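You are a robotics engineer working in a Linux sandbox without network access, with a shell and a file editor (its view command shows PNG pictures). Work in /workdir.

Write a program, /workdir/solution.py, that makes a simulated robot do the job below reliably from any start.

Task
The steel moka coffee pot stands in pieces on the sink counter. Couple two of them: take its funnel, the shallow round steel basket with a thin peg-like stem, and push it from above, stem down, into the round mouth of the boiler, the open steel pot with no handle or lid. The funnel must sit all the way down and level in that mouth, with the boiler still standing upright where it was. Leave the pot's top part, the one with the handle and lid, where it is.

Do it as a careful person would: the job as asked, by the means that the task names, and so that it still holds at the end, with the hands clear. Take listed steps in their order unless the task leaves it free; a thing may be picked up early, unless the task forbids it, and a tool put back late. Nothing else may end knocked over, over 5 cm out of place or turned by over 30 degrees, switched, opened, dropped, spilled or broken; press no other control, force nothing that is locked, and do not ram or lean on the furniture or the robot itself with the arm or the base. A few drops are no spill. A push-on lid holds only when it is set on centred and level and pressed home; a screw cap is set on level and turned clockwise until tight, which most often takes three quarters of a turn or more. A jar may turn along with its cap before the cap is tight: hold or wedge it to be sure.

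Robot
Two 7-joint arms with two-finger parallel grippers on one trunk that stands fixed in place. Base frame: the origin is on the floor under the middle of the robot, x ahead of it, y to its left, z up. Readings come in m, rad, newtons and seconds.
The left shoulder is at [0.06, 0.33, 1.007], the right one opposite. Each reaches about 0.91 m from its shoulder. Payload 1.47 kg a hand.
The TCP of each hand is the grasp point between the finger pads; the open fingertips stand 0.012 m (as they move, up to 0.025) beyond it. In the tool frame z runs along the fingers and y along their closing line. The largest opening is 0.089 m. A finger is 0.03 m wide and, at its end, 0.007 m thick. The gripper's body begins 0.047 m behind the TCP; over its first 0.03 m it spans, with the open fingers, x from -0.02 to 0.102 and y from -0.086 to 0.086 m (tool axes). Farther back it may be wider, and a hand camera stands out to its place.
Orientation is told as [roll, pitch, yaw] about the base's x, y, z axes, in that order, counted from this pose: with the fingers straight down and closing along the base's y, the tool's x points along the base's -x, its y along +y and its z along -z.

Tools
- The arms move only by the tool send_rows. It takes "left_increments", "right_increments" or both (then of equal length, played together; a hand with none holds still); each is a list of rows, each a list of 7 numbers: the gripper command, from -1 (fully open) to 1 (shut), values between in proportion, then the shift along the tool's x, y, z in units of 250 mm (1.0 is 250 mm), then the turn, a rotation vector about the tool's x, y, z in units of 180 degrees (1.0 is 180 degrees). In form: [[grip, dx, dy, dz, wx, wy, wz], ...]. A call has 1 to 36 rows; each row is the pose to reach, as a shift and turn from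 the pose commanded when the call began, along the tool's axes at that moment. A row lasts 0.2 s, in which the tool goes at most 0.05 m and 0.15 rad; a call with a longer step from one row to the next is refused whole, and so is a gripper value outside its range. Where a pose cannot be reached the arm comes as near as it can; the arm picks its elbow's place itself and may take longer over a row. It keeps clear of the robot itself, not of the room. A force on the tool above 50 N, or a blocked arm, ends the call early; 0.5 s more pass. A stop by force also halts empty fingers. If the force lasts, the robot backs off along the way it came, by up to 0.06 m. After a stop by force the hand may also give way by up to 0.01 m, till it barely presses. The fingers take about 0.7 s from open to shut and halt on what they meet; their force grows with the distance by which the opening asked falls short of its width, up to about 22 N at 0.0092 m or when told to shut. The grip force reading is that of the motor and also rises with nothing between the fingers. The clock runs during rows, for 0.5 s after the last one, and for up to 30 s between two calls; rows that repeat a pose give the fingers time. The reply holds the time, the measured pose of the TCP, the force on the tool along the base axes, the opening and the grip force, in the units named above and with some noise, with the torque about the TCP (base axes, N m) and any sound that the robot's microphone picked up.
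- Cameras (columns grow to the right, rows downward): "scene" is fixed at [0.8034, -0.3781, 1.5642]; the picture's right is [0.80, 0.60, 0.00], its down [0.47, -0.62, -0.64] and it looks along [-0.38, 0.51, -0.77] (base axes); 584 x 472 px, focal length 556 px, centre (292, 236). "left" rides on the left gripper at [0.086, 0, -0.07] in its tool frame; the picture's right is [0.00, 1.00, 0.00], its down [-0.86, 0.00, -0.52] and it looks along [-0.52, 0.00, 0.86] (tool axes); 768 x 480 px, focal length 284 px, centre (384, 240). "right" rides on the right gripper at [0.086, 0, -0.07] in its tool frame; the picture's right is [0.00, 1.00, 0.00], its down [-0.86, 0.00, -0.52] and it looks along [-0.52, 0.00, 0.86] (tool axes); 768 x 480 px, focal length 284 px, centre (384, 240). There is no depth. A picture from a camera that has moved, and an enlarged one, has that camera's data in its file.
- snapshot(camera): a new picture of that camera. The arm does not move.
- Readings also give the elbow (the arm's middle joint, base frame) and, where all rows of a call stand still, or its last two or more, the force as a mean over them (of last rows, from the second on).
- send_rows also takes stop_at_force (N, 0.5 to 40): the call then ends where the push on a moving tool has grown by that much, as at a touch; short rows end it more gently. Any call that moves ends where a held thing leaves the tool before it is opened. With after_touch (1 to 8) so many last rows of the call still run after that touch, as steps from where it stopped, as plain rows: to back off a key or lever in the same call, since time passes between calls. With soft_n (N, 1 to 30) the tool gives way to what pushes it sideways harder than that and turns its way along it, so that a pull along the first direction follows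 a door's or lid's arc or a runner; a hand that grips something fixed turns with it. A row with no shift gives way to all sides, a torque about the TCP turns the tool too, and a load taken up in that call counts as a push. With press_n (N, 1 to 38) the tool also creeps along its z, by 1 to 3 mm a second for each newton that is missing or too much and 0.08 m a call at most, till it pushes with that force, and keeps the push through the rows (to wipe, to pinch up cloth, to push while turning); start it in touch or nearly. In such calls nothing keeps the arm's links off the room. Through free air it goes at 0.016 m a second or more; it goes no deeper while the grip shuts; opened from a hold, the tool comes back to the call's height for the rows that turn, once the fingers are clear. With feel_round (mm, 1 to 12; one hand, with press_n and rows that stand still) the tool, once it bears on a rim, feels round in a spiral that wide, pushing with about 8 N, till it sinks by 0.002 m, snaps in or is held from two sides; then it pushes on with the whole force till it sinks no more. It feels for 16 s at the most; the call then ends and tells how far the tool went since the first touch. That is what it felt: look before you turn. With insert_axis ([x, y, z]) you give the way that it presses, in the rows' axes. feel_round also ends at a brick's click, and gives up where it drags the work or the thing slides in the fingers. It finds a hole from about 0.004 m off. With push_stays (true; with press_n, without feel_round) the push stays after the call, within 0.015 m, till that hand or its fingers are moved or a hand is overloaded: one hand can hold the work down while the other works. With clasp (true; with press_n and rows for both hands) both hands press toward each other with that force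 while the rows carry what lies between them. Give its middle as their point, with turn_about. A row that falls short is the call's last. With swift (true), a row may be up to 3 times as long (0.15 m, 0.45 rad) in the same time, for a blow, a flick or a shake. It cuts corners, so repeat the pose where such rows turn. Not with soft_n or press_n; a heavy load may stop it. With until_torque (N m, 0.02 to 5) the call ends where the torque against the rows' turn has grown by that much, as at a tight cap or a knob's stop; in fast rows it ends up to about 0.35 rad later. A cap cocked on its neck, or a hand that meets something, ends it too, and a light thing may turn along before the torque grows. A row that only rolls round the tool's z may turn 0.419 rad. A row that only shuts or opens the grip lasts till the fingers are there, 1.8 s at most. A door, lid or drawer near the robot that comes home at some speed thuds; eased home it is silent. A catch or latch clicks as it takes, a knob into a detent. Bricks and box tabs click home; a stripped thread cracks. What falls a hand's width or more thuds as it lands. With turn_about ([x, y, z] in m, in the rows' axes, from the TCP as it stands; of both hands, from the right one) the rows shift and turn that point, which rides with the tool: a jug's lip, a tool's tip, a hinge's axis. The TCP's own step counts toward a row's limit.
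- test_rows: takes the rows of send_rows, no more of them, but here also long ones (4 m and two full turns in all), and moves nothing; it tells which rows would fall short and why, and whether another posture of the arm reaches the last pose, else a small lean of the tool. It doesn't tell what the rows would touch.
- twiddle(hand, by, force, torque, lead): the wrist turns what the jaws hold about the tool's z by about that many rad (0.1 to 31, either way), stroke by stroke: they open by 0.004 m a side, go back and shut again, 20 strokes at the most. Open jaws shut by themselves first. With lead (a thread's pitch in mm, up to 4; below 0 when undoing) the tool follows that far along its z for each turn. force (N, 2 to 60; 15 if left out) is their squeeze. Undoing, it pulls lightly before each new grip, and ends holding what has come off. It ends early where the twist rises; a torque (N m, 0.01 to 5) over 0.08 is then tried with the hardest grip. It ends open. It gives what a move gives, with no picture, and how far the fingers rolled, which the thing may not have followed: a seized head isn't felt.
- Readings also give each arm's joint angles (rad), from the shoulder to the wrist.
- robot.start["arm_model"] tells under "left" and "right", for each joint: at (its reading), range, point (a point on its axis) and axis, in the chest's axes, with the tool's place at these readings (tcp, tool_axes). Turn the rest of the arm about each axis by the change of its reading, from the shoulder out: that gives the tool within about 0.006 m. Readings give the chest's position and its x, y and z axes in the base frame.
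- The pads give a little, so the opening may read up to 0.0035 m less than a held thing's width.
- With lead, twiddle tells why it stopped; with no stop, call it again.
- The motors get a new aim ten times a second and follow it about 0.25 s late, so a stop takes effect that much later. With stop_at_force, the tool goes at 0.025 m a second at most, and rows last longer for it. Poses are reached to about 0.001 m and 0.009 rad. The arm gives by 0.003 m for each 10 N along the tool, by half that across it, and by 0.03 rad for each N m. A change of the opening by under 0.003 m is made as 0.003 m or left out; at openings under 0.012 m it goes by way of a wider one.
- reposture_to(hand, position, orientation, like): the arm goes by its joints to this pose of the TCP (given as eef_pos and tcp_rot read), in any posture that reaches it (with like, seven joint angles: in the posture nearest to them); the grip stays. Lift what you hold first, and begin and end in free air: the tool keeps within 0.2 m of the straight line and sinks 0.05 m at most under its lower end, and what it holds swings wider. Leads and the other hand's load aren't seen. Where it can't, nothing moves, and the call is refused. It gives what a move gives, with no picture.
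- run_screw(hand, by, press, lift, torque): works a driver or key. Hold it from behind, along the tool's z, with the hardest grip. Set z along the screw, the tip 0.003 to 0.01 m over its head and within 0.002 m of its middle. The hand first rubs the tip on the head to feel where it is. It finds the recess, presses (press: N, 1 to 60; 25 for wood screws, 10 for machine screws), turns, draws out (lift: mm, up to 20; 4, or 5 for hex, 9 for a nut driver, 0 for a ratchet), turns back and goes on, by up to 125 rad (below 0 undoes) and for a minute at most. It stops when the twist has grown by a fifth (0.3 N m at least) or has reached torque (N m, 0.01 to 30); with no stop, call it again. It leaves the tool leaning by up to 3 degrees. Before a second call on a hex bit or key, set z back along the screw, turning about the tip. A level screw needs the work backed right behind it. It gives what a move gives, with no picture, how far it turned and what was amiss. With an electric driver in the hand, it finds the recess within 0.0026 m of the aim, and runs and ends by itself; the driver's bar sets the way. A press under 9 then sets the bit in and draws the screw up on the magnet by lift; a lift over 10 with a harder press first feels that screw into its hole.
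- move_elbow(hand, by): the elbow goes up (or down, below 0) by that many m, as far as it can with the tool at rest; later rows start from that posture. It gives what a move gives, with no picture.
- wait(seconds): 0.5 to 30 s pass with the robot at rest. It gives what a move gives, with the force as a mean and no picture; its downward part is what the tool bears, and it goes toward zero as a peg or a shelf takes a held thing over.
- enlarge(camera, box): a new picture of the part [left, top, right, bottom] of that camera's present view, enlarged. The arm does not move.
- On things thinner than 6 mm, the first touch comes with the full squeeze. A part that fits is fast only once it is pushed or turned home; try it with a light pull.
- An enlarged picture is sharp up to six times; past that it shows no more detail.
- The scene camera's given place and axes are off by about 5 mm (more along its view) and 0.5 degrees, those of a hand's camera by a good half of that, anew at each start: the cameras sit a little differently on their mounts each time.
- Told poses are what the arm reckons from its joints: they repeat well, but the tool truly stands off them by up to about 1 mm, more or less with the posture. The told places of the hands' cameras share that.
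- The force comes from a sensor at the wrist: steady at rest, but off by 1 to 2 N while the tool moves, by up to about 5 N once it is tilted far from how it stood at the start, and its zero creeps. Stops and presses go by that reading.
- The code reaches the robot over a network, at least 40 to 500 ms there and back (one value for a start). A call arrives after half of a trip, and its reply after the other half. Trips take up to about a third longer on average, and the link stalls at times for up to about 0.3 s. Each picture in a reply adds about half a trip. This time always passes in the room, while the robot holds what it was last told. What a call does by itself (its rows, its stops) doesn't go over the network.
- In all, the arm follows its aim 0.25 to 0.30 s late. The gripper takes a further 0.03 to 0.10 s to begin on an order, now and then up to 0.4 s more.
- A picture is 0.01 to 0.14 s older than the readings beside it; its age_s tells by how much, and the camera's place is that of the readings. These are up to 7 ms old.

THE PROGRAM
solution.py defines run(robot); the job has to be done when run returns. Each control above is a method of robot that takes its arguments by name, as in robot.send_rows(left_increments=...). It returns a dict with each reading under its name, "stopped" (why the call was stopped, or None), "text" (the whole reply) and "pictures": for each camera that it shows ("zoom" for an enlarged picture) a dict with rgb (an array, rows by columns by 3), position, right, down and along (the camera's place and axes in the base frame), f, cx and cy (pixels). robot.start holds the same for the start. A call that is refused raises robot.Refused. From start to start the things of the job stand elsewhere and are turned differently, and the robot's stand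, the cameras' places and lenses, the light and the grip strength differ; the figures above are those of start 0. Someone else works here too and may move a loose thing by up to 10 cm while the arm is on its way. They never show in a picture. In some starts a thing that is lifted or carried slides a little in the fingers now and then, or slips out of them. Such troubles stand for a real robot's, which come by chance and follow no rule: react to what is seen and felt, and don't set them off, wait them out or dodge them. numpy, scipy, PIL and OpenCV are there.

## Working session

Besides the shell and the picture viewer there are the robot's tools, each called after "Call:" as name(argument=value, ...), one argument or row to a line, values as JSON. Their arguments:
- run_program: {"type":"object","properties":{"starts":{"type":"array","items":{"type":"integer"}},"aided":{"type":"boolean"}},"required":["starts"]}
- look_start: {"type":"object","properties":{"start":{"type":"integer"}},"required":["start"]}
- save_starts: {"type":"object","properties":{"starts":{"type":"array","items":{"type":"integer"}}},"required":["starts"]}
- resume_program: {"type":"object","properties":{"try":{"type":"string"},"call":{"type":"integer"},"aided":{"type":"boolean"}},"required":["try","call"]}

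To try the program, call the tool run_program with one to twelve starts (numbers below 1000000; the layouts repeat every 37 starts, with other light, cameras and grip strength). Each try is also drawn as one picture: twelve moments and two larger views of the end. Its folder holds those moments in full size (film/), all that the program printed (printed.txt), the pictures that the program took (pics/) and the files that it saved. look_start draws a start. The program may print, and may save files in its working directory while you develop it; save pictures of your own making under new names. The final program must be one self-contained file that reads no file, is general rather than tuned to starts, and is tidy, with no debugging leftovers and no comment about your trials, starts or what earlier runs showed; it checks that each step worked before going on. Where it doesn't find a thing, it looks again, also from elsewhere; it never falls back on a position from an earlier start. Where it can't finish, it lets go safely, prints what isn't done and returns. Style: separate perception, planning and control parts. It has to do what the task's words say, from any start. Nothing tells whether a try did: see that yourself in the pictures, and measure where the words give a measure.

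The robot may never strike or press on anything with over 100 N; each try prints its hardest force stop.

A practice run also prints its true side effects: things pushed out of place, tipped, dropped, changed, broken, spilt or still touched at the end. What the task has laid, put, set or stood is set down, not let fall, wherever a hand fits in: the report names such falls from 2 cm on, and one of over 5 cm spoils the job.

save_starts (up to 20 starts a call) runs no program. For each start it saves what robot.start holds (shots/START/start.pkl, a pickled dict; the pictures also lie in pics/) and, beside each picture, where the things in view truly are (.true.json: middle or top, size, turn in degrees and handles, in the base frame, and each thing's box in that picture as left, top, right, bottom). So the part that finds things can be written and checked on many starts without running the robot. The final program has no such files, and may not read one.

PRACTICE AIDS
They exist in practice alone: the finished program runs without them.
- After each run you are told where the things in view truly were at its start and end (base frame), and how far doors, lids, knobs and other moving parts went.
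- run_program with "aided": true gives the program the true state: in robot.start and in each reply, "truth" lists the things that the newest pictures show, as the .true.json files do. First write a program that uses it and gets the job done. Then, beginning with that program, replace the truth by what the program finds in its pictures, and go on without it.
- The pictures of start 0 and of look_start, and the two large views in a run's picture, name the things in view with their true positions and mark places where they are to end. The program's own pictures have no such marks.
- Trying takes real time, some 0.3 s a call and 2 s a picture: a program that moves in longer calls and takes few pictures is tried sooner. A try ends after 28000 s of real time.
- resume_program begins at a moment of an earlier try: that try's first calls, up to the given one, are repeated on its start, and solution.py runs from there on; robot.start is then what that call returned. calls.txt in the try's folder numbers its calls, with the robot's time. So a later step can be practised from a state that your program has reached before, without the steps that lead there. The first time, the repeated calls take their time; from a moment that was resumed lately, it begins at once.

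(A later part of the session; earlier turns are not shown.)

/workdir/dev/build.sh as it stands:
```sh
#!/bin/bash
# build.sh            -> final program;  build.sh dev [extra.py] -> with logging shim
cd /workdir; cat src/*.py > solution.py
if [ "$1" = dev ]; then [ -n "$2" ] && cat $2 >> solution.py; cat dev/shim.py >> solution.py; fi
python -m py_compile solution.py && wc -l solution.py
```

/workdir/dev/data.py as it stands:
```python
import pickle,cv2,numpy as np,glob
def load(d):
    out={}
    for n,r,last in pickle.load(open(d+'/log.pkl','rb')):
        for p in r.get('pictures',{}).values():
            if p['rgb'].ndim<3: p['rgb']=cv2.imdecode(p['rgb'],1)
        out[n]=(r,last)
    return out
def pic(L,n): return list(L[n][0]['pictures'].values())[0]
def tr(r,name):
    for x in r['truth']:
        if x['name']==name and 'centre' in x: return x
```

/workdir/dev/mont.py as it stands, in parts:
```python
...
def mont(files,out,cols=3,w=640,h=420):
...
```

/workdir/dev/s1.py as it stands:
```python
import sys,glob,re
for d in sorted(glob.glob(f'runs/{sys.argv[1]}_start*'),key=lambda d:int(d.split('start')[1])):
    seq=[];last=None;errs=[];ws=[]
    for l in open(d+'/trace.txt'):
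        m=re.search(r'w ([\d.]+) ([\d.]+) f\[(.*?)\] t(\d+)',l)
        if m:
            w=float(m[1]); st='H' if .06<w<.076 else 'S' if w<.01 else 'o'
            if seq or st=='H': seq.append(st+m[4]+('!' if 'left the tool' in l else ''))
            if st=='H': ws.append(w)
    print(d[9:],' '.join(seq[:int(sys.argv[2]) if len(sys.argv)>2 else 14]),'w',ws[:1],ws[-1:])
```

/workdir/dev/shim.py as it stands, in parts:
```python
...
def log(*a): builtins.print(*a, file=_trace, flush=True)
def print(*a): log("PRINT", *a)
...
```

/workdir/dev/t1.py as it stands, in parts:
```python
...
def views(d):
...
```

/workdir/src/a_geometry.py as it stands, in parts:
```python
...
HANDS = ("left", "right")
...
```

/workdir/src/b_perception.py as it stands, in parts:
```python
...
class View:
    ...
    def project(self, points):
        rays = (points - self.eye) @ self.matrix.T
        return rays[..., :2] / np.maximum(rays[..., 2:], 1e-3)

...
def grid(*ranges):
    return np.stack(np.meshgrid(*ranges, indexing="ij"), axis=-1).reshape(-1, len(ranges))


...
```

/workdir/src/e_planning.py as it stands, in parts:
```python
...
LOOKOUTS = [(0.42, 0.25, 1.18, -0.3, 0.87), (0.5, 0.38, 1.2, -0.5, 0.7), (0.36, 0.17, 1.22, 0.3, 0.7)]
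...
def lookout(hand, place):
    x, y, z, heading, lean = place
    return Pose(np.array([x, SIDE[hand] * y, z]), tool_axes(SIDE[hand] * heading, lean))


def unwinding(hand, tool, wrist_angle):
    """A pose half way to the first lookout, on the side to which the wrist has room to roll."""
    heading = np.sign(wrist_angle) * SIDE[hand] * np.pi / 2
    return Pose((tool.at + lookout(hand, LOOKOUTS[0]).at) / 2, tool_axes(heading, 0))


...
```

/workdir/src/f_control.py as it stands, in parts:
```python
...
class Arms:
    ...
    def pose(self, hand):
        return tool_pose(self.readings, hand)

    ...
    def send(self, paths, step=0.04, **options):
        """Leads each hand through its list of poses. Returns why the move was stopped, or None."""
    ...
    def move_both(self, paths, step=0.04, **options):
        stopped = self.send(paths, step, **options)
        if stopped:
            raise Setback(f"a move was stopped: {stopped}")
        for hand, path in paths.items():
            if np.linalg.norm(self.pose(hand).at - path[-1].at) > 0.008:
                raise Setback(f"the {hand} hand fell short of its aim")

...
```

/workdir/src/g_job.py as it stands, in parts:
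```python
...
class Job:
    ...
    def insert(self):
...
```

Call:
run_program(
  starts=[15,17,19,0,23,24,25,26,28,29,31,32],
  aided=true,
)

```text
start 15: the program ran to its end; ended at 94 s after 78 calls; force stops 0; side effects: none; picture: runs/015_start15/film.png
truly, at the start (base frame, m): moka funnel middle [0.739, 0.016, 0.893], turned 3.0 degrees; moka pot middle [0.579, -0.024, 0.895], turned -17.0 degrees; moka lid middle [0.65, -0.4, 0.976], turned to -0.0 degrees (shut 0.0, open 100.0); kettle lid middle [0.784, -0.178, 1.065], turned to -0.0 degrees (shut 0.0, open 82.0); sponge middle [0.481, -0.479, 0.87]
truly, at the end (base frame, m): moka funnel middle [0.578, -0.027, 0.897], turned -10.0 degrees; moka lid middle [0.65, -0.4, 0.976], turned to -0.0 degrees (shut 0.0, open 100.0); kettle lid middle [0.784, -0.178, 1.065], turned to -0.0 degrees (shut 0.0, open 82.0); sponge middle [0.481, -0.479, 0.87]; moka top middle [0.675, -0.4, 0.909], turned 0.0 degrees; moka pot middle [0.579, -0.024, 0.895], turned -17.0 degrees; sink tap middle [0.803, 0.36, 1.053], turned to 0.0 degrees (shut 0.0, open 120.0); electric kettle middle [0.789, -0.205, 0.966], turned -80.0 degrees
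truly, parts that move: moka lid turns from 0 (shut) to 100 (open) degrees: -0 at the start, -0 to -0 on the way, -0 at the end; kettle lid turns from 0 (shut) to 82 (open) degrees: -0 at the start, -0 to -0 on the way, -0 at the end; sink tap turns from 0 (shut) to 120 (open) degrees: 0 at the start, 0 to 0 on the way, 0 at the end; kettle switch turns from 0 (shut) to 14 (open) degrees: 0 at the start, 0 to 0 on the way, 0 at the end

start 17: the program ran to its end; ended at 87 s after 87 calls; force stops 0; side effects: none; picture: runs/015_start17/film.png
truly, at the start (base frame, m): moka funnel middle [0.776, 0.085, 0.893], turned -87.0 degrees; sponge middle [0.581, -0.379, 0.87]; moka pot middle [0.683, -0.101, 0.895], turned 18.0 degrees
truly, at the end (base frame, m): moka funnel middle [0.764, 0.096, 0.874], turned -95.0 degrees; sponge middle [0.581, -0.379, 0.87]; moka lid middle [0.75, -0.3, 0.976], turned to -0.0 degrees (shut 0.0, open 100.0); moka pot middle [0.683, -0.101, 0.895], turned 18.0 degrees; moka top middle [0.775, -0.3, 0.909], turned 0.0 degrees
truly, parts that move: moka lid turns from 0 (shut) to 100 (open) degrees: -0 at the start, -0 to -0 on the way, -0 at the end; kettle lid turns from 0 (shut) to 82 (open) degrees: -0 at the start, -0 to -0 on the way, -0 at the end; kettle switch turns from 0 (shut) to 14 (open) degrees: 0 at the start, 0 to 0 on the way, 0 at the end; sink tap turns from 0 (shut) to 120 (open) degrees: 0 at the start, 0 to 0 on the way, 0 at the end

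start 19: the program ran to its end; ended at 51 s after 50 calls; force stops 0; side effects: none; picture: runs/015_start19/film.png
truly, at the start (base frame, m): moka funnel middle [0.66, 0.069, 0.893], turned 5.0 degrees; sponge middle [0.581, -0.379, 0.87]
truly, at the end (base frame, m): moka funnel middle [0.695, -0.107, 0.897], turned -5.0 degrees; sponge middle [0.581, -0.379, 0.87]; moka lid middle [0.75, -0.3, 0.976], turned to -0.0 degrees (shut 0.0, open 100.0); moka pot middle [0.693, -0.107, 0.895], turned -154.0 degrees; moka top middle [0.775, -0.3, 0.909], turned 0.0 degrees
truly, parts that move: moka lid turns from 0 (shut) to 100 (open) degrees: -0 at the start, -0 to -0 on the way, -0 at the end; kettle switch turns from 0 (shut) to 14 (open) degrees: 0 at the start, 0 to 0 on the way, 0 at the end; kettle lid turns from 0 (shut) to 82 (open) degrees: -0 at the start, -0 to -0 on the way, -0 at the end

start 0: the program ran to its end; ended at 59 s after 50 calls; force stops 0; side effects: none; picture: runs/015_start0/film.png
truly, at the start (base frame, m): moka funnel middle [0.673, 0.134, 0.893], turned -71.0 degrees; moka pot top [0.673, -0.131, 0.854], turned -10.0 degrees; moka pot middle [0.673, -0.131, 0.895], turned -10.0 degrees
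truly, at the end (base frame, m): moka funnel middle [0.674, -0.129, 0.897], turned -95.0 degrees; moka pot top [0.673, -0.131, 0.854], turned -10.0 degrees; sponge middle [0.581, -0.429, 0.87]; moka lid middle [0.75, -0.35, 0.976], turned to -0.0 degrees (shut 0.0, open 100.0); moka pot middle [0.673, -0.131, 0.895], turned -10.0 degrees
truly, parts that move: moka lid turns from 0 (shut) to 100 (open) degrees: -0 at the start, -0 to -0 on the way, -0 at the end; kettle lid turns from 0 (shut) to 82 (open) degrees: -0 at the start, -0 to -0 on the way, -0 at the end; kettle switch turns from 0 (shut) to 14 (open) degrees: 0 at the start, 0 to 0 on the way, 0 at the end; sink tap turns from 0 (shut) to 120 (open) degrees: 0 at the start, 0 to 0 on the way, 0 at the end

start 23: the program ran to its end; ended at 50 s after 50 calls; force stops 0; side effects: none; picture: runs/015_start23/film.png
truly, at the start (base frame, m): moka funnel middle [0.642, 0.052, 0.893], turned 1.0 degrees; sponge middle [0.581, -0.379, 0.87]; moka pot middle [0.682, -0.117, 0.895], turned 155.0 degrees
truly, at the end (base frame, m): moka funnel middle [0.681, -0.116, 0.897], turned -9.0 degrees; moka pot top [0.682, -0.117, 0.854], turned 155.0 degrees; sponge middle [0.581, -0.379, 0.87]; moka lid middle [0.75, -0.3, 0.976], turned to -0.0 degrees (shut 0.0, open 100.0); moka pot middle [0.682, -0.117, 0.895], turned 155.0 degrees; moka top middle [0.775, -0.3, 0.909], turned 0.0 degrees
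truly, parts that move: moka lid turns from 0 (shut) to 100 (open) degrees: -0 at the start, -0 to -0 on the way, -0 at the end; kettle lid turns from 0 (shut) to 82 (open) degrees: -0 at the start, -0 to -0 on the way, -0 at the end; kettle switch turns from 0 (shut) to 14 (open) degrees: 0 at the start, 0 to 0 on the way, 0 at the end

start 24: the program ran to its end; ended at 49 s after 49 calls; force stops 0; side effects: none; picture: runs/015_start24/film.png
truly, at the start (base frame, m): moka funnel middle [0.699, 0.032, 0.893], turned -113.0 degrees; sponge middle [0.631, -0.479, 0.87]; moka pot middle [0.737, -0.151, 0.895], turned -123.0 degrees; moka lid middle [0.8, -0.4, 0.976], turned to -0.0 degrees (shut 0.0, open 100.0)
truly, at the end (base frame, m): moka funnel middle [0.738, -0.15, 0.897], turned -130.0 degrees; moka pot top [0.737, -0.151, 0.854], turned -123.0 degrees; sponge middle [0.631, -0.479, 0.87]; moka pot middle [0.737, -0.151, 0.895], turned -123.0 degrees
truly, parts that move: moka lid turns from 0 (shut) to 100 (open) degrees: -0 at the start, -0 to -0 on the way, -0 at the end; kettle lid turns from 0 (shut) to 82 (open) degrees: -0 at the start, -0 to -0 on the way, -0 at the end; kettle switch turns from 0 (shut) to 14 (open) degrees: 0 at the start, 0 to 0 on the way, 0 at the end; sink tap turns from 0 (shut) to 120 (open) degrees: 0 at the start, 0 to 0 on the way, 0 at the end

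start 25: the program ran to its end; ended at 53 s after 50 calls; force stops 0; side effects: none; picture: runs/015_start25/film.png
truly, at the start (base frame, m): moka funnel middle [0.734, 0.011, 0.893], turned -85.0 degrees; moka lid middle [0.7, -0.4, 0.976], turned to -0.0 degrees (shut 0.0, open 100.0); sponge middle [0.531, -0.479, 0.87]; moka pot middle [0.647, -0.134, 0.895], turned -13.0 degrees; moka top middle [0.725, -0.4, 0.909], turned 0.0 degrees; kettle lid middle [0.834, -0.178, 1.065], turned to -0.0 degrees (shut 0.0, open 82.0)
truly, at the end (base frame, m): moka funnel middle [0.647, -0.134, 0.897], turned -106.0 degrees; moka lid middle [0.7, -0.4, 0.976], turned to -0.0 degrees (shut 0.0, open 100.0); moka pot middle [0.647, -0.134, 0.895], turned -13.0 degrees; sponge middle [0.531, -0.479, 0.87]; kettle lid middle [0.834, -0.178, 1.065], turned to -0.0 degrees (shut 0.0, open 82.0); moka top middle [0.725, -0.4, 0.909], turned 0.0 degrees
truly, parts that move: moka lid turns from 0 (shut) to 100 (open) degrees: -0 at the start, -0 to -0 on the way, -0 at the end; kettle lid turns from 0 (shut) to 82 (open) degrees: -0 at the start, -0 to -0 on the way, -0 at the end; kettle switch turns from 0 (shut) to 14 (open) degrees: 0 at the start, 0 to 0 on the way, 0 at the end

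start 26: the program ran to its end; ended at 50 s after 50 calls; force stops 0; side effects: none; picture: runs/015_start26/film.png
truly, at the start (base frame, m): moka funnel middle [0.708, 0.238, 0.893], turned 41.0 degrees; sponge middle [0.631, -0.329, 0.87]; moka pot middle [0.708, 0.045, 0.895], turned -72.0 degrees
truly, at the end (base frame, m): moka funnel middle [0.707, 0.047, 0.897], turned 27.0 degrees; sponge middle [0.631, -0.329, 0.87]; moka lid middle [0.8, -0.25, 0.976], turned to -0.0 degrees (shut 0.0, open 100.0)
truly, parts that move: moka lid turns from 0 (shut) to 100 (open) degrees: -0 at the start, -0 to -0 on the way, -0 at the end; kettle switch turns from 0 (shut) to 14 (open) degrees: 0 at the start, 0 to 0 on the way, 0 at the end

start 28: the program ran to its end; ended at 58 s after 50 calls; force stops 0; side effects: none; picture: runs/015_start28/film.png
truly, at the start (base frame, m): moka funnel middle [0.733, 0.108, 0.893], turned 41.0 degrees; moka pot middle [0.6, -0.073, 0.895], turned 70.0 degrees; kettle lid middle [0.784, -0.178, 1.065], turned to -0.0 degrees (shut 0.0, open 82.0); moka lid middle [0.65, -0.4, 0.976], turned to -0.0 degrees (shut 0.0, open 100.0)
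truly, at the end (base frame, m): moka funnel middle [0.601, -0.074, 0.897], turned 27.0 degrees; moka lid middle [0.65, -0.4, 0.976], turned to -0.0 degrees (shut 0.0, open 100.0); kettle lid middle [0.784, -0.178, 1.065], turned to -0.0 degrees (shut 0.0, open 82.0); sponge middle [0.481, -0.479, 0.87]; moka pot middle [0.6, -0.073, 0.895], turned 70.0 degrees; moka top middle [0.675, -0.4, 0.909], turned 0.0 degrees; sink tap middle [0.803, 0.36, 1.053], turned to 0.0 degrees (shut 0.0, open 120.0); electric kettle middle [0.789, -0.205, 0.966], turned -80.0 degrees
truly, parts that move: kettle lid turns from 0 (shut) to 82 (open) degrees: -0 at the start, -0 to -0 on the way, -0 at the end; moka lid turns from 0 (shut) to 100 (open) degrees: -0 at the start, -0 to -0 on the way, -0 at the end; sink tap turns from 0 (shut) to 120 (open) degrees: 0 at the start, 0 to 0 on the way, 0 at the end; kettle switch turns from 0 (shut) to 14 (open) degrees: 0 at the start, 0 to 0 on the way, 0 at the end

start 29: the program ran to its end; ended at 51 s after 50 calls; force stops 0; side effects: none; picture: runs/015_start29/film.png
truly, at the start (base frame, m): moka funnel middle [0.737, 0.108, 0.893], turned 170.0 degrees; moka pot middle [0.629, -0.06, 0.895], turned 95.0 degrees; sponge middle [0.531, -0.429, 0.87]; moka lid middle [0.7, -0.35, 0.976], turned to -0.0 degrees (shut 0.0, open 100.0); moka top middle [0.725, -0.35, 0.909], turned 0.0 degrees; kettle lid middle [0.834, -0.128, 1.065], turned to -0.0 degrees (shut 0.0, open 82.0); electric kettle middle [0.839, -0.155, 0.966], turned -80.0 degrees
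truly, at the end (base frame, m): moka funnel middle [0.631, -0.062, 0.897], turned 156.0 degrees; moka lid middle [0.7, -0.35, 0.976], turned to -0.0 degrees (shut 0.0, open 100.0); sponge middle [0.531, -0.429, 0.87]; moka pot middle [0.629, -0.06, 0.895], turned 95.0 degrees; moka top middle [0.725, -0.35, 0.909], turned 0.0 degrees; kettle lid middle [0.834, -0.128, 1.065], turned to -0.0 degrees (shut 0.0, open 82.0)
truly, parts that move: moka lid turns from 0 (shut) to 100 (open) degrees: -0 at the start, -0 to -0 on the way, -0 at the end; kettle lid turns from 0 (shut) to 82 (open) degrees: -0 at the start, -0 to -0 on the way, -0 at the end; kettle switch turns from 0 (shut) to 14 (open) degrees: 0 at the start, 0 to 0 on the way, 0 at the end

start 31: the program ran to its end; ended at 64 s after 50 calls; force stops 0; side effects: none; picture: runs/015_start31/film.png
truly, at the start (base frame, m): moka funnel middle [0.727, 0.167, 0.893], turned 29.0 degrees; moka pot top [0.639, -0.039, 0.854], turned 156.0 degrees; moka pot middle [0.639, -0.039, 0.895], turned 156.0 degrees; sponge middle [0.531, -0.329, 0.87]; moka lid middle [0.7, -0.25, 0.976], turned to -0.0 degrees (shut 0.0, open 100.0); moka top middle [0.725, -0.25, 0.909], turned 0.0 degrees
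truly, at the end (base frame, m): moka funnel middle [0.64, -0.04, 0.897], turned 5.0 degrees; sponge middle [0.531, -0.329, 0.87]; moka lid middle [0.7, -0.25, 0.976], turned to -0.0 degrees (shut 0.0, open 100.0); moka top middle [0.725, -0.25, 0.909], turned 0.0 degrees; moka pot middle [0.639, -0.039, 0.895], turned 156.0 degrees
truly, parts that move: moka lid turns from 0 (shut) to 100 (open) degrees: -0 at the start, -0 to -0 on the way, -0 at the end; kettle lid turns from 0 (shut) to 82 (open) degrees: -0 at the start, -0 to -0 on the way, -0 at the end; kettle switch turns from 0 (shut) to 14 (open) degrees: 0 at the start, 0 to 0 on the way, 0 at the end

start 32: the program ran to its end; ended at 51 s after 52 calls; force stops 0; side effects: none; picture: runs/015_start32/film.png
truly, at the start (base frame, m): moka funnel middle [0.851, 0.096, 0.893], turned -114.0 degrees; moka pot top [0.654, -0.182, 0.856], turned 91.0 degrees; moka pot middle [0.655, -0.182, 0.897], turned 91.0 degrees; sponge middle [0.581, -0.429, 0.87]; moka lid middle [0.75, -0.35, 0.976], turned to -0.0 degrees (shut 0.0, open 100.0); moka top middle [0.775, -0.35, 0.909], turned 0.0 degrees
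truly, at the end (base frame, m): moka funnel middle [0.658, -0.182, 0.899], turned -141.0 degrees; moka pot middle [0.656, -0.182, 0.897], turned 91.0 degrees; sponge middle [0.581, -0.429, 0.87]; moka lid middle [0.75, -0.35, 0.976], turned to -0.0 degrees (shut 0.0, open 100.0)
truly, parts that move: moka lid turns from 0 (shut) to 100 (open) degrees: -0 at the start, -0 to -0 on the way, -0 at the end; kettle lid turns from 0 (shut) to 82 (open) degrees: -0 at the start, -0 to -0 on the way, -0 at the end; kettle switch turns from 0 (shut) to 14 (open) degrees: 0 at the start, 0 to 0 on the way, 0 at the end
```

```bash
cd /workdir; python dev/s1.py 015; grep -h PRINT runs/015*/trace.txt | grep -v 'sits all' | cut -c1-120
```

```text
start0 H0 H0 H0 H1 H1 H0 o0 o0 S0 S0 S0 S0 o0 o0 w [0.068] [0.068]
start15 H1 S2! o2 o0 o0 o0 o0 o0 o0 o0 o0 H0 H0 H1 w [0.0683] [0.0667]
start17 H0 S84! o65 o65 o65 o65 o65 o65 o65 o65 o65 o65 w [0.0663] [0.0663]
start19 H0 H0 H1 H1 H1 H1 o1 o0 S0 S0 S0 S0 o0 o0 w [0.0686] [0.0683]
start23 H0 H0 H2 H0 H0 H0 o1 o1 S0 S0 S0 S0 o0 o0 w [0.0701] [0.0701]
start24 H0 H0 H0 H0 H0 H0 o1 o0 S0 S0 S0 S0 o0 o0 w [0.071] [0.071]
start25 H0 H1 H0 H0 H0 H0 o0 o0 S0 S0 S0 S0 o0 o0 w [0.0692] [0.0664]
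start26 H0 H0 H0 H0 H0 H0 o0 o0 S0 S0 S2 S0 o0 o0 w [0.0716] [0.0716]
start28 H0 H0 H5 H1 H1 H1 o0 o0 S0 S0 S0 S0 o0 o0 w [0.0696] [0.0696]
start29 H0 H0 H1 H1 H0 H0 o1 o1 S1 S1 S1 S1 o1 o1 w [0.0712] [0.0712]
start31 H0 H0 H1 H1 H1 H1 o0 o0 S0 S0 S0 S0 o0 o0 w [0.0721] [0.0716]
start32 H1 H1 H0 H1 H1 H1 o2 o2 S2 S2 S1 S2 o2 o2 w [0.0714] [0.0714]
PRINT depth 0.024501682502738542 True tilt 0.9378430281857048
PRINT Looking again, as a move was stopped: stopped in row 4 (left hand): the held thing left the tool; the commanded po
PRINT depth 0.02183117032979276 True tilt 2.769855512289715
PRINT Looking again, as a move was stopped: stopped in row 5 (left hand): the held thing left the tool; the commanded po
PRINT Not done: the funnel is not seated in the boiler, as the funnel was not found.
PRINT depth 0.02303460321298434 True tilt 0.7096158418241663
PRINT depth 0.023657331386558234 True tilt 0.6913719342130227
PRINT depth 0.023999886179905672 True tilt 1.314694772310004
PRINT depth 0.023377317162745936 True tilt 0.678480416354294
PRINT depth 0.023447128548037988 True tilt 1.4830843708351715
PRINT depth 0.022385177999936223 True tilt 1.0835056687078788
PRINT depth 0.022281450657652302 True tilt 1.2529434429963378
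PRINT depth 0.02384127830622429 True tilt 0.9560796337070684
PRINT depth 0.022565044531920653 True tilt 3.6753341369536083
```

```bash
cd /workdir; grep -E '^(25|27|28) ' runs/015_start15/trace.txt runs/015_start17/trace.txt | cut -c1-175; for r in 003 004 005 006; do grep -l 'left the tool' runs/${r}_start0/* 2>/dev/null; done; grep -E 'T |w 0.0[0-7]' runs/009_start15/trace.txt | sed -n '6,18p' | cut -c1-150
```

```text
runs/015_start15/trace.txt:25 t=29.7 l 1 [0.7388 0.0164 0.9423] F [0.1, -0.1, 0.1] w 0.0683 27.9 f[0.74, 0.015, 0.893] t1 p[0.579, -0.024, 0.895] t0  
runs/015_start15/trace.txt:27 t=32.1 l 5 [0.7386 0.0164 1.0329] F [-0.1, 0.2, -0.2] w 0.0 20.4 f[0.742, 0.012, 0.893] t2 p[0.579, -0.024, 0.895] t0 stopped in row 4 (left hand
runs/015_start15/trace.txt:28 t=33.7 l 1 [0.7386 0.0164 1.033 ] F [0.1, 0.0, -0.2] w 0.0888 0.0 f[0.744, 0.011, 0.893] t2 p[0.579, -0.024, 0.895] t0  
runs/015_start17/trace.txt:25 t=30.3 l 1 [0.7764 0.0854 0.9412] F [0.1, -0.1, 0.3] w 0.0663 27.8 f[0.776, 0.085, 0.893] t0 p[0.683, -0.101, 0.895] t0  
runs/015_start17/trace.txt:27 t=33.1 l 5 [0.7763 0.0861 1.0626] F [-0.4, 0.2, 0.2] w 0.0 22.6 f[0.745, 0.103, 0.884] t84 p[0.683, -0.101, 0.895] t0 stopped in row 5 (left hand
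runs/015_start17/trace.txt:28 t=34.8 l 1 [0.7763 0.0859 1.0628] F [0.2, 0.2, 0.2] w 0.0887 0.0 f[0.764, 0.096, 0.874] t65 p[0.683, -0.101, 0.895] t0  
runs/005_start0/log.pkl
runs/005_start0/printed.txt
runs/006_start0/printed.txt
   T atF ([0.739, 0.016, 0.893], 0, 3.0) ([0.579, -0.024, 0.895], 0, -17.0)
l at [0.7389 0.0157 0.9367] F [-0.1, -0.1, -0.3] w 0.0664 27.5 
l at [0.7385 0.0155 1.0415] F [0.0, -0.1, -0.3] w 0.0664 26.6 
   T lifted ([0.74, 0.014, 0.977], 4, -2.0) ([0.579, -0.024, 0.895], 0, -17.0)
l at [0.6956 0.0054 1.0405] F [0.2, -0.1, -0.6] w 0.0664 26.8 
   T carried ([0.698, 0.004, 0.976], 5, -4.0) ([0.579, -0.024, 0.895], 0, -17.0)
   T lookB ([0.698, 0.004, 0.973], 4, -4.0) ([0.579, -0.024, 0.895], 0, -17.0)
   T overB ([0.735, 0.124, 0.893], 180, -42.0) ([0.579, -0.024, 0.895], 0, -17.0)
   T overB_scene ([0.735, 0.124, 0.893], 180, -42.0) ([0.579, -0.024, 0.895], 0, -17.0)
```

```bash
cd /workdir
ls runs/010_start0/pics | tr '\n' ' ' | cut -c1-900; python - <<'E'
import sys; sys.path.insert(0,'dev')
from data import *; from mont import mont
import glob
L=load('runs/009_start15')
f=sorted(glob.glob('runs/010_start0/pics/*left.png'))
print(f)
mont([pic(L,'survey_left')['rgb'][:,:,::-1],pic(L,'survey_scene')['rgb'][:,:,::-1]]+f[-3:-1],'out/a.jpg',2,960,600)
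E
```

```text
000_left.json 000_left.png 000_right.json 000_right.png 000_scene.json 000_scene.png 004_left.json 004_left.png 005_right.json 005_right.png 006_scene.json 006_scene.png 007_zoom.json 007_zoom.png 008_zoom.json 008_zoom.png 009_zoom.json 009_zoom.png 010_zoom.json 010_zoom.png 011_zoom.json 011_zoom.png 012_zoom.json 012_zoom.png 015_right.json 015_right.png 016_zoom.json 016_zoom.png 017_left.json 017_left.png 018_zoom.json 018_zoom.png 019_scene.json 019_scene.png 020_zoom.json 020_zoom.png 022_right.json 022_right.png 023_zoom.json 023_zoom.png 026_right.json 026_right.png 029_right.json 029_right.png 036_left.json 036_left.png 037_right.json 037_right.png 038_scene.json 038_scene.png 039_zoom.json 039_zoom.png 040_zoom.json 040_zoom.png 041_zoom.json 041_zoom.png 042_zoom.json 042_zoom.png 043_zoom.json 043_zoom.png 044_zoom.json 044_zoom.png 045_zoom.json 045_zoom.png 046_zoom.json 
['runs/010_start0/pics/000_left.png', 'runs/010_start0/pics/004_left.png', 'runs/010_start0/pics/017_left.png', 'runs/010_start0/pics/036_left.png', 'runs/010_start0/pics/057_left.png', 'runs/010_start0/pics/078_left.png']
```

View /workdir/out/a.jpg

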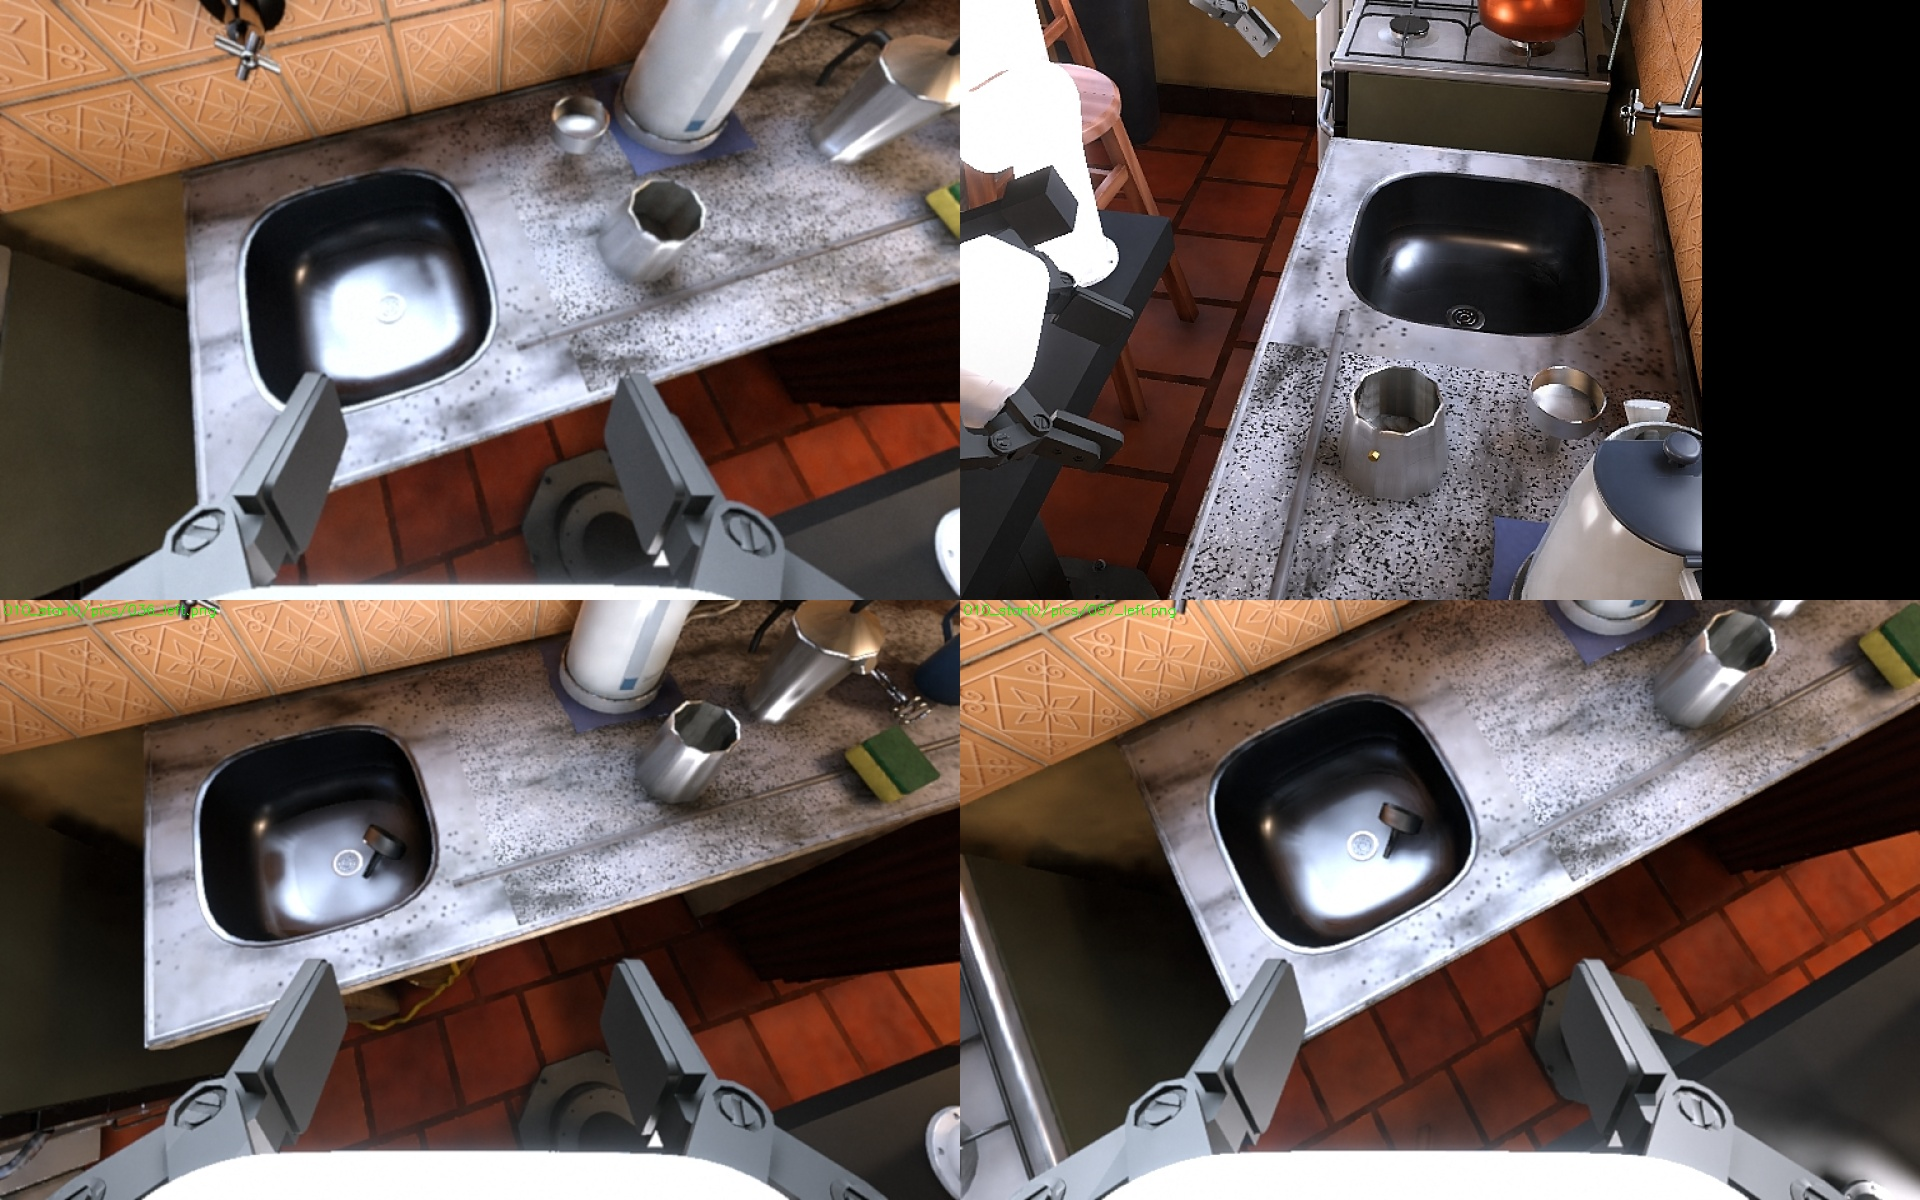

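```bash
cd /workdir; cat > dev/x3.py <<'E'


def run(robot):
    job = Job(robot); arms = job.arms
    arms.move_both({h: [unwinding(h, arms.pose(h), arms.readings[h + "_joint angles"][6])] for h in HANDS})
    arms.move_both({h: [lookout(h, LOOKOUTS[0])] for h in HANDS})
    for place in [(0.36, 0.3, 1.15, 0.0, 1.9), (0.42, 0.05, 1.2, 0.6, 1.9)]:
        arms.send({"left": [lookout("left", place)]})
        r = robot.snapshot(camera="left"); log(r["truth"])
    log(robot.start["arm_model"])
E
dev/build.sh dev dev/x3.py
```

```text
767 solution.py
```

Call:
run_program(
  starts=[15],
  aided=true,
)

```text
start 15: the program ran to its end; ended at 13 s after 6 calls; force stops 0; side effects: none; picture: runs/016_start15/film.png
truly, at the start (base frame, m): moka funnel middle [0.739, 0.016, 0.893], turned 3.0 degrees; moka pot middle [0.579, -0.024, 0.895], turned -17.0 degrees; moka lid middle [0.65, -0.4, 0.976], turned to -0.0 degrees (shut 0.0, open 100.0); kettle lid middle [0.784, -0.178, 1.065], turned to -0.0 degrees (shut 0.0, open 82.0); sponge middle [0.481, -0.479, 0.87]
truly, at the end (base frame, m): moka funnel middle [0.739, 0.016, 0.893], turned 3.0 degrees; moka lid middle [0.65, -0.4, 0.976], turned to -0.0 degrees (shut 0.0, open 100.0); moka pot middle [0.579, -0.024, 0.895], turned -17.0 degrees; kettle lid middle [0.784, -0.178, 1.065], turned to -0.0 degrees (shut 0.0, open 82.0); sponge middle [0.481, -0.479, 0.87]; moka top middle [0.675, -0.4, 0.909], turned 0.0 degrees; electric kettle middle [0.789, -0.205, 0.966], turned -80.0 degrees
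truly, parts that move: moka lid turns from 0 (shut) to 100 (open) degrees: -0 at the start, -0 to -0 on the way, -0 at the end; kettle lid turns from 0 (shut) to 82 (open) degrees: -0 at the start, -0 to -0 on the way, -0 at the end; sink tap turns from 0 (shut) to 120 (open) degrees: 0 at the start, 0 to 0 on the way, 0 at the end
```

```bash
cd /workdir; tail -2 runs/016_start15/trace.txt | cut -c1-2600; cat > dev/t5.py <<'E'
import sys; sys.path.insert(0,'dev')
from t1 import *
import glob
V=views('runs/009_start15'); v=V['survey_left'][0]
xs=np.arange(.9,.35,-.001); ys=np.arange(.65,-.35,-.001)
U=v.project(grid(xs,ys,[.85])).reshape(len(xs),len(ys),2).astype(np.float32)
im=cv2.remap(v.rgb[:,:,::-1].copy(),U,None,cv2.INTER_CUBIC)
for x in np.arange(.4,.9,.1): i=int(round((.9-x)*1000)); im[i]=(0,255,0); cv2.putText(im,f'{x:.1f}',(0,i),0,.5,(0,255,255))
for y in np.arange(-.3,.65,.1): j=int(round((.65-y)*1000)); im[:,j]=(0,255,0); cv2.putText(im,f'{y:.1f}',(j,12),0,.5,(0,255,255))
f=sorted(glob.glob('runs/016_start15/pics/*left.png'))
mont([im]+f[-2:],'out/a.jpg',2,1000,560)
E
python dev/t5.py
```

```text
[{'name': 'moka funnel', 'centre': [0.739, 0.016, 0.893], 'size': [0.072, 0.072, 0.086], 'yaw': 3.0, 'tilt': 0, 'foot_top_z': [0.85, 0.936]}, {'name': 'moka lid', 'centre': [0.65, -0.4, 0.976], 'handles': [[0.65, -0.4, 1.0]], 'moves': 'turns', 'axis': [0.0, 1.0, 0.0], 'pivot': [0.708, -0.4, 0.97], 'now': -0.0, 'shut_open': [0.0, 100.0]}, {'name': 'moka pot', 'centre': [0.579, -0.024, 0.895], 'size': [0.109, 0.109, 0.09], 'yaw': -17.0, 'tilt': 0, 'foot_top_z': [0.85, 0.94]}, {'name': 'kettle lid', 'centre': [0.784, -0.178, 1.065], 'handles': [[0.781, -0.161, 1.089]], 'moves': 'turns', 'axis': [0.98, 0.18, 0.0], 'pivot': [0.794, -0.232, 1.065], 'now': -0.0, 'shut_open':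 [0.0, 82.0]}, {'name': 'sponge', 'centre': [0.481, -0.479, 0.87], 'corners': [[0.522, -0.443, 0.861], [0.431, -0.457, 0.878], [0.44, -0.516, 0.879], [0.531, -0.502, 0.862]], 'top_z': 0.89}, {'name': 'moka top', 'centre': [0.675, -0.4, 0.909], 'size': [0.164, 0.108, 0.118], 'yaw': 0.0, 'tilt': 0, 'foot_top_z': [0.85, 0.968], 'handles': [[0.744, -0.4, 0.92]]}, {'name': 'electric kettle', 'centre': [0.789, -0.205, 0.966], 'size': [0.215, 0.152, 0.199], 'yaw': -80.0, 'tilt': 0, 'foot_top_z': [0.867, 1.066], 'handles': [[0.804, -0.29, 0.977]]}]
{'left': {'at': [1.12678, -0.50405, -0.43424, 2.00364, -0.20246, 1.60169, -2.40821], 'range': [[-3.05433, 3.05433], [-2.02458, 2.05949], [-3.05433, 3.05433], [-0.05236, 3.15905], [-3.05433, 3.05433], [-1.65806, 3.10669], [-3.05433, 3.05433]], 'point': [[0.06, 0.33, 0.0], [0.06, 0.33, 0.0], [-0.0008, 0.4578, 0.2566], [0.0371, 0.4296, 0.2796], [0.3, 0.2134, 0.3659], [0.3, 0.2134, 0.3659], [0.3562, 0.1623, 0.2688]], 'axis': [[0.0, 0.0, -1.0], [0.9031, 0.4295, 0.0], [0.2074, -0.4361, -0.8757], [0.661, 0.7224, -0.2032], [-0.7417, 0.6701, -0.0305], [0.6704, 0.742, -0.0023], [0.0018, 0.0015, 1.0]], 'slides': [False, False, False, False, False, False, False], 'tcp': [0.3559, 0.162, 0.119], 'tool_axes': [[-1.0, 0.0013, 0.0018], [0.0013, 1.0, -0.0015], [-0.0018, -0.0015, -1.0]]}, 'right': {'at': [1.12853, -0.49585, -0.42394, 1.86384, -0.19967, 1.73259, -2.42339], 'range': [[-3.05433, 3.05433], [-2.02458, 2.05949], [-3.05433, 3.05433], [-0.05236, 3.15905], [-3.05433, 3.05433], [-1.65806, 3.10669], [-3.05433, 3.05433]], 'point': [[0.06, -0.33, 0.0], [0.06, -0.33, 0.0], [0.0003, -0.456, 0.2577], [0.0379, -0.4272, 0.2805], [0.2933, -0.2244, 0.4107], [0.2933, -0.2244, 0.4107], [0.3506, -0.1744, 0.3137]], 'axis': [[0.0, 0.0, 1.0], [-0.9038, 0.428, 0.0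], [-0.2036, -0.4301, 0.8795], [-0.669, 0.7171, 0.1957], [0.7432, 0.6494, 0.1612], [-0.658, 0.7531, 0.0], [0.0002, 0.0001, -1.0]], 'slides': [False, False, False, False, False, False, False], 'tcp': [0.3506, -0.1744, 0.1639], 'tool_axes': [[-1.0, 0.0001, -0.0002], [0.0001, 1.0, 0.0001], [0.0002, 0.0001, -1.0]]}}
```

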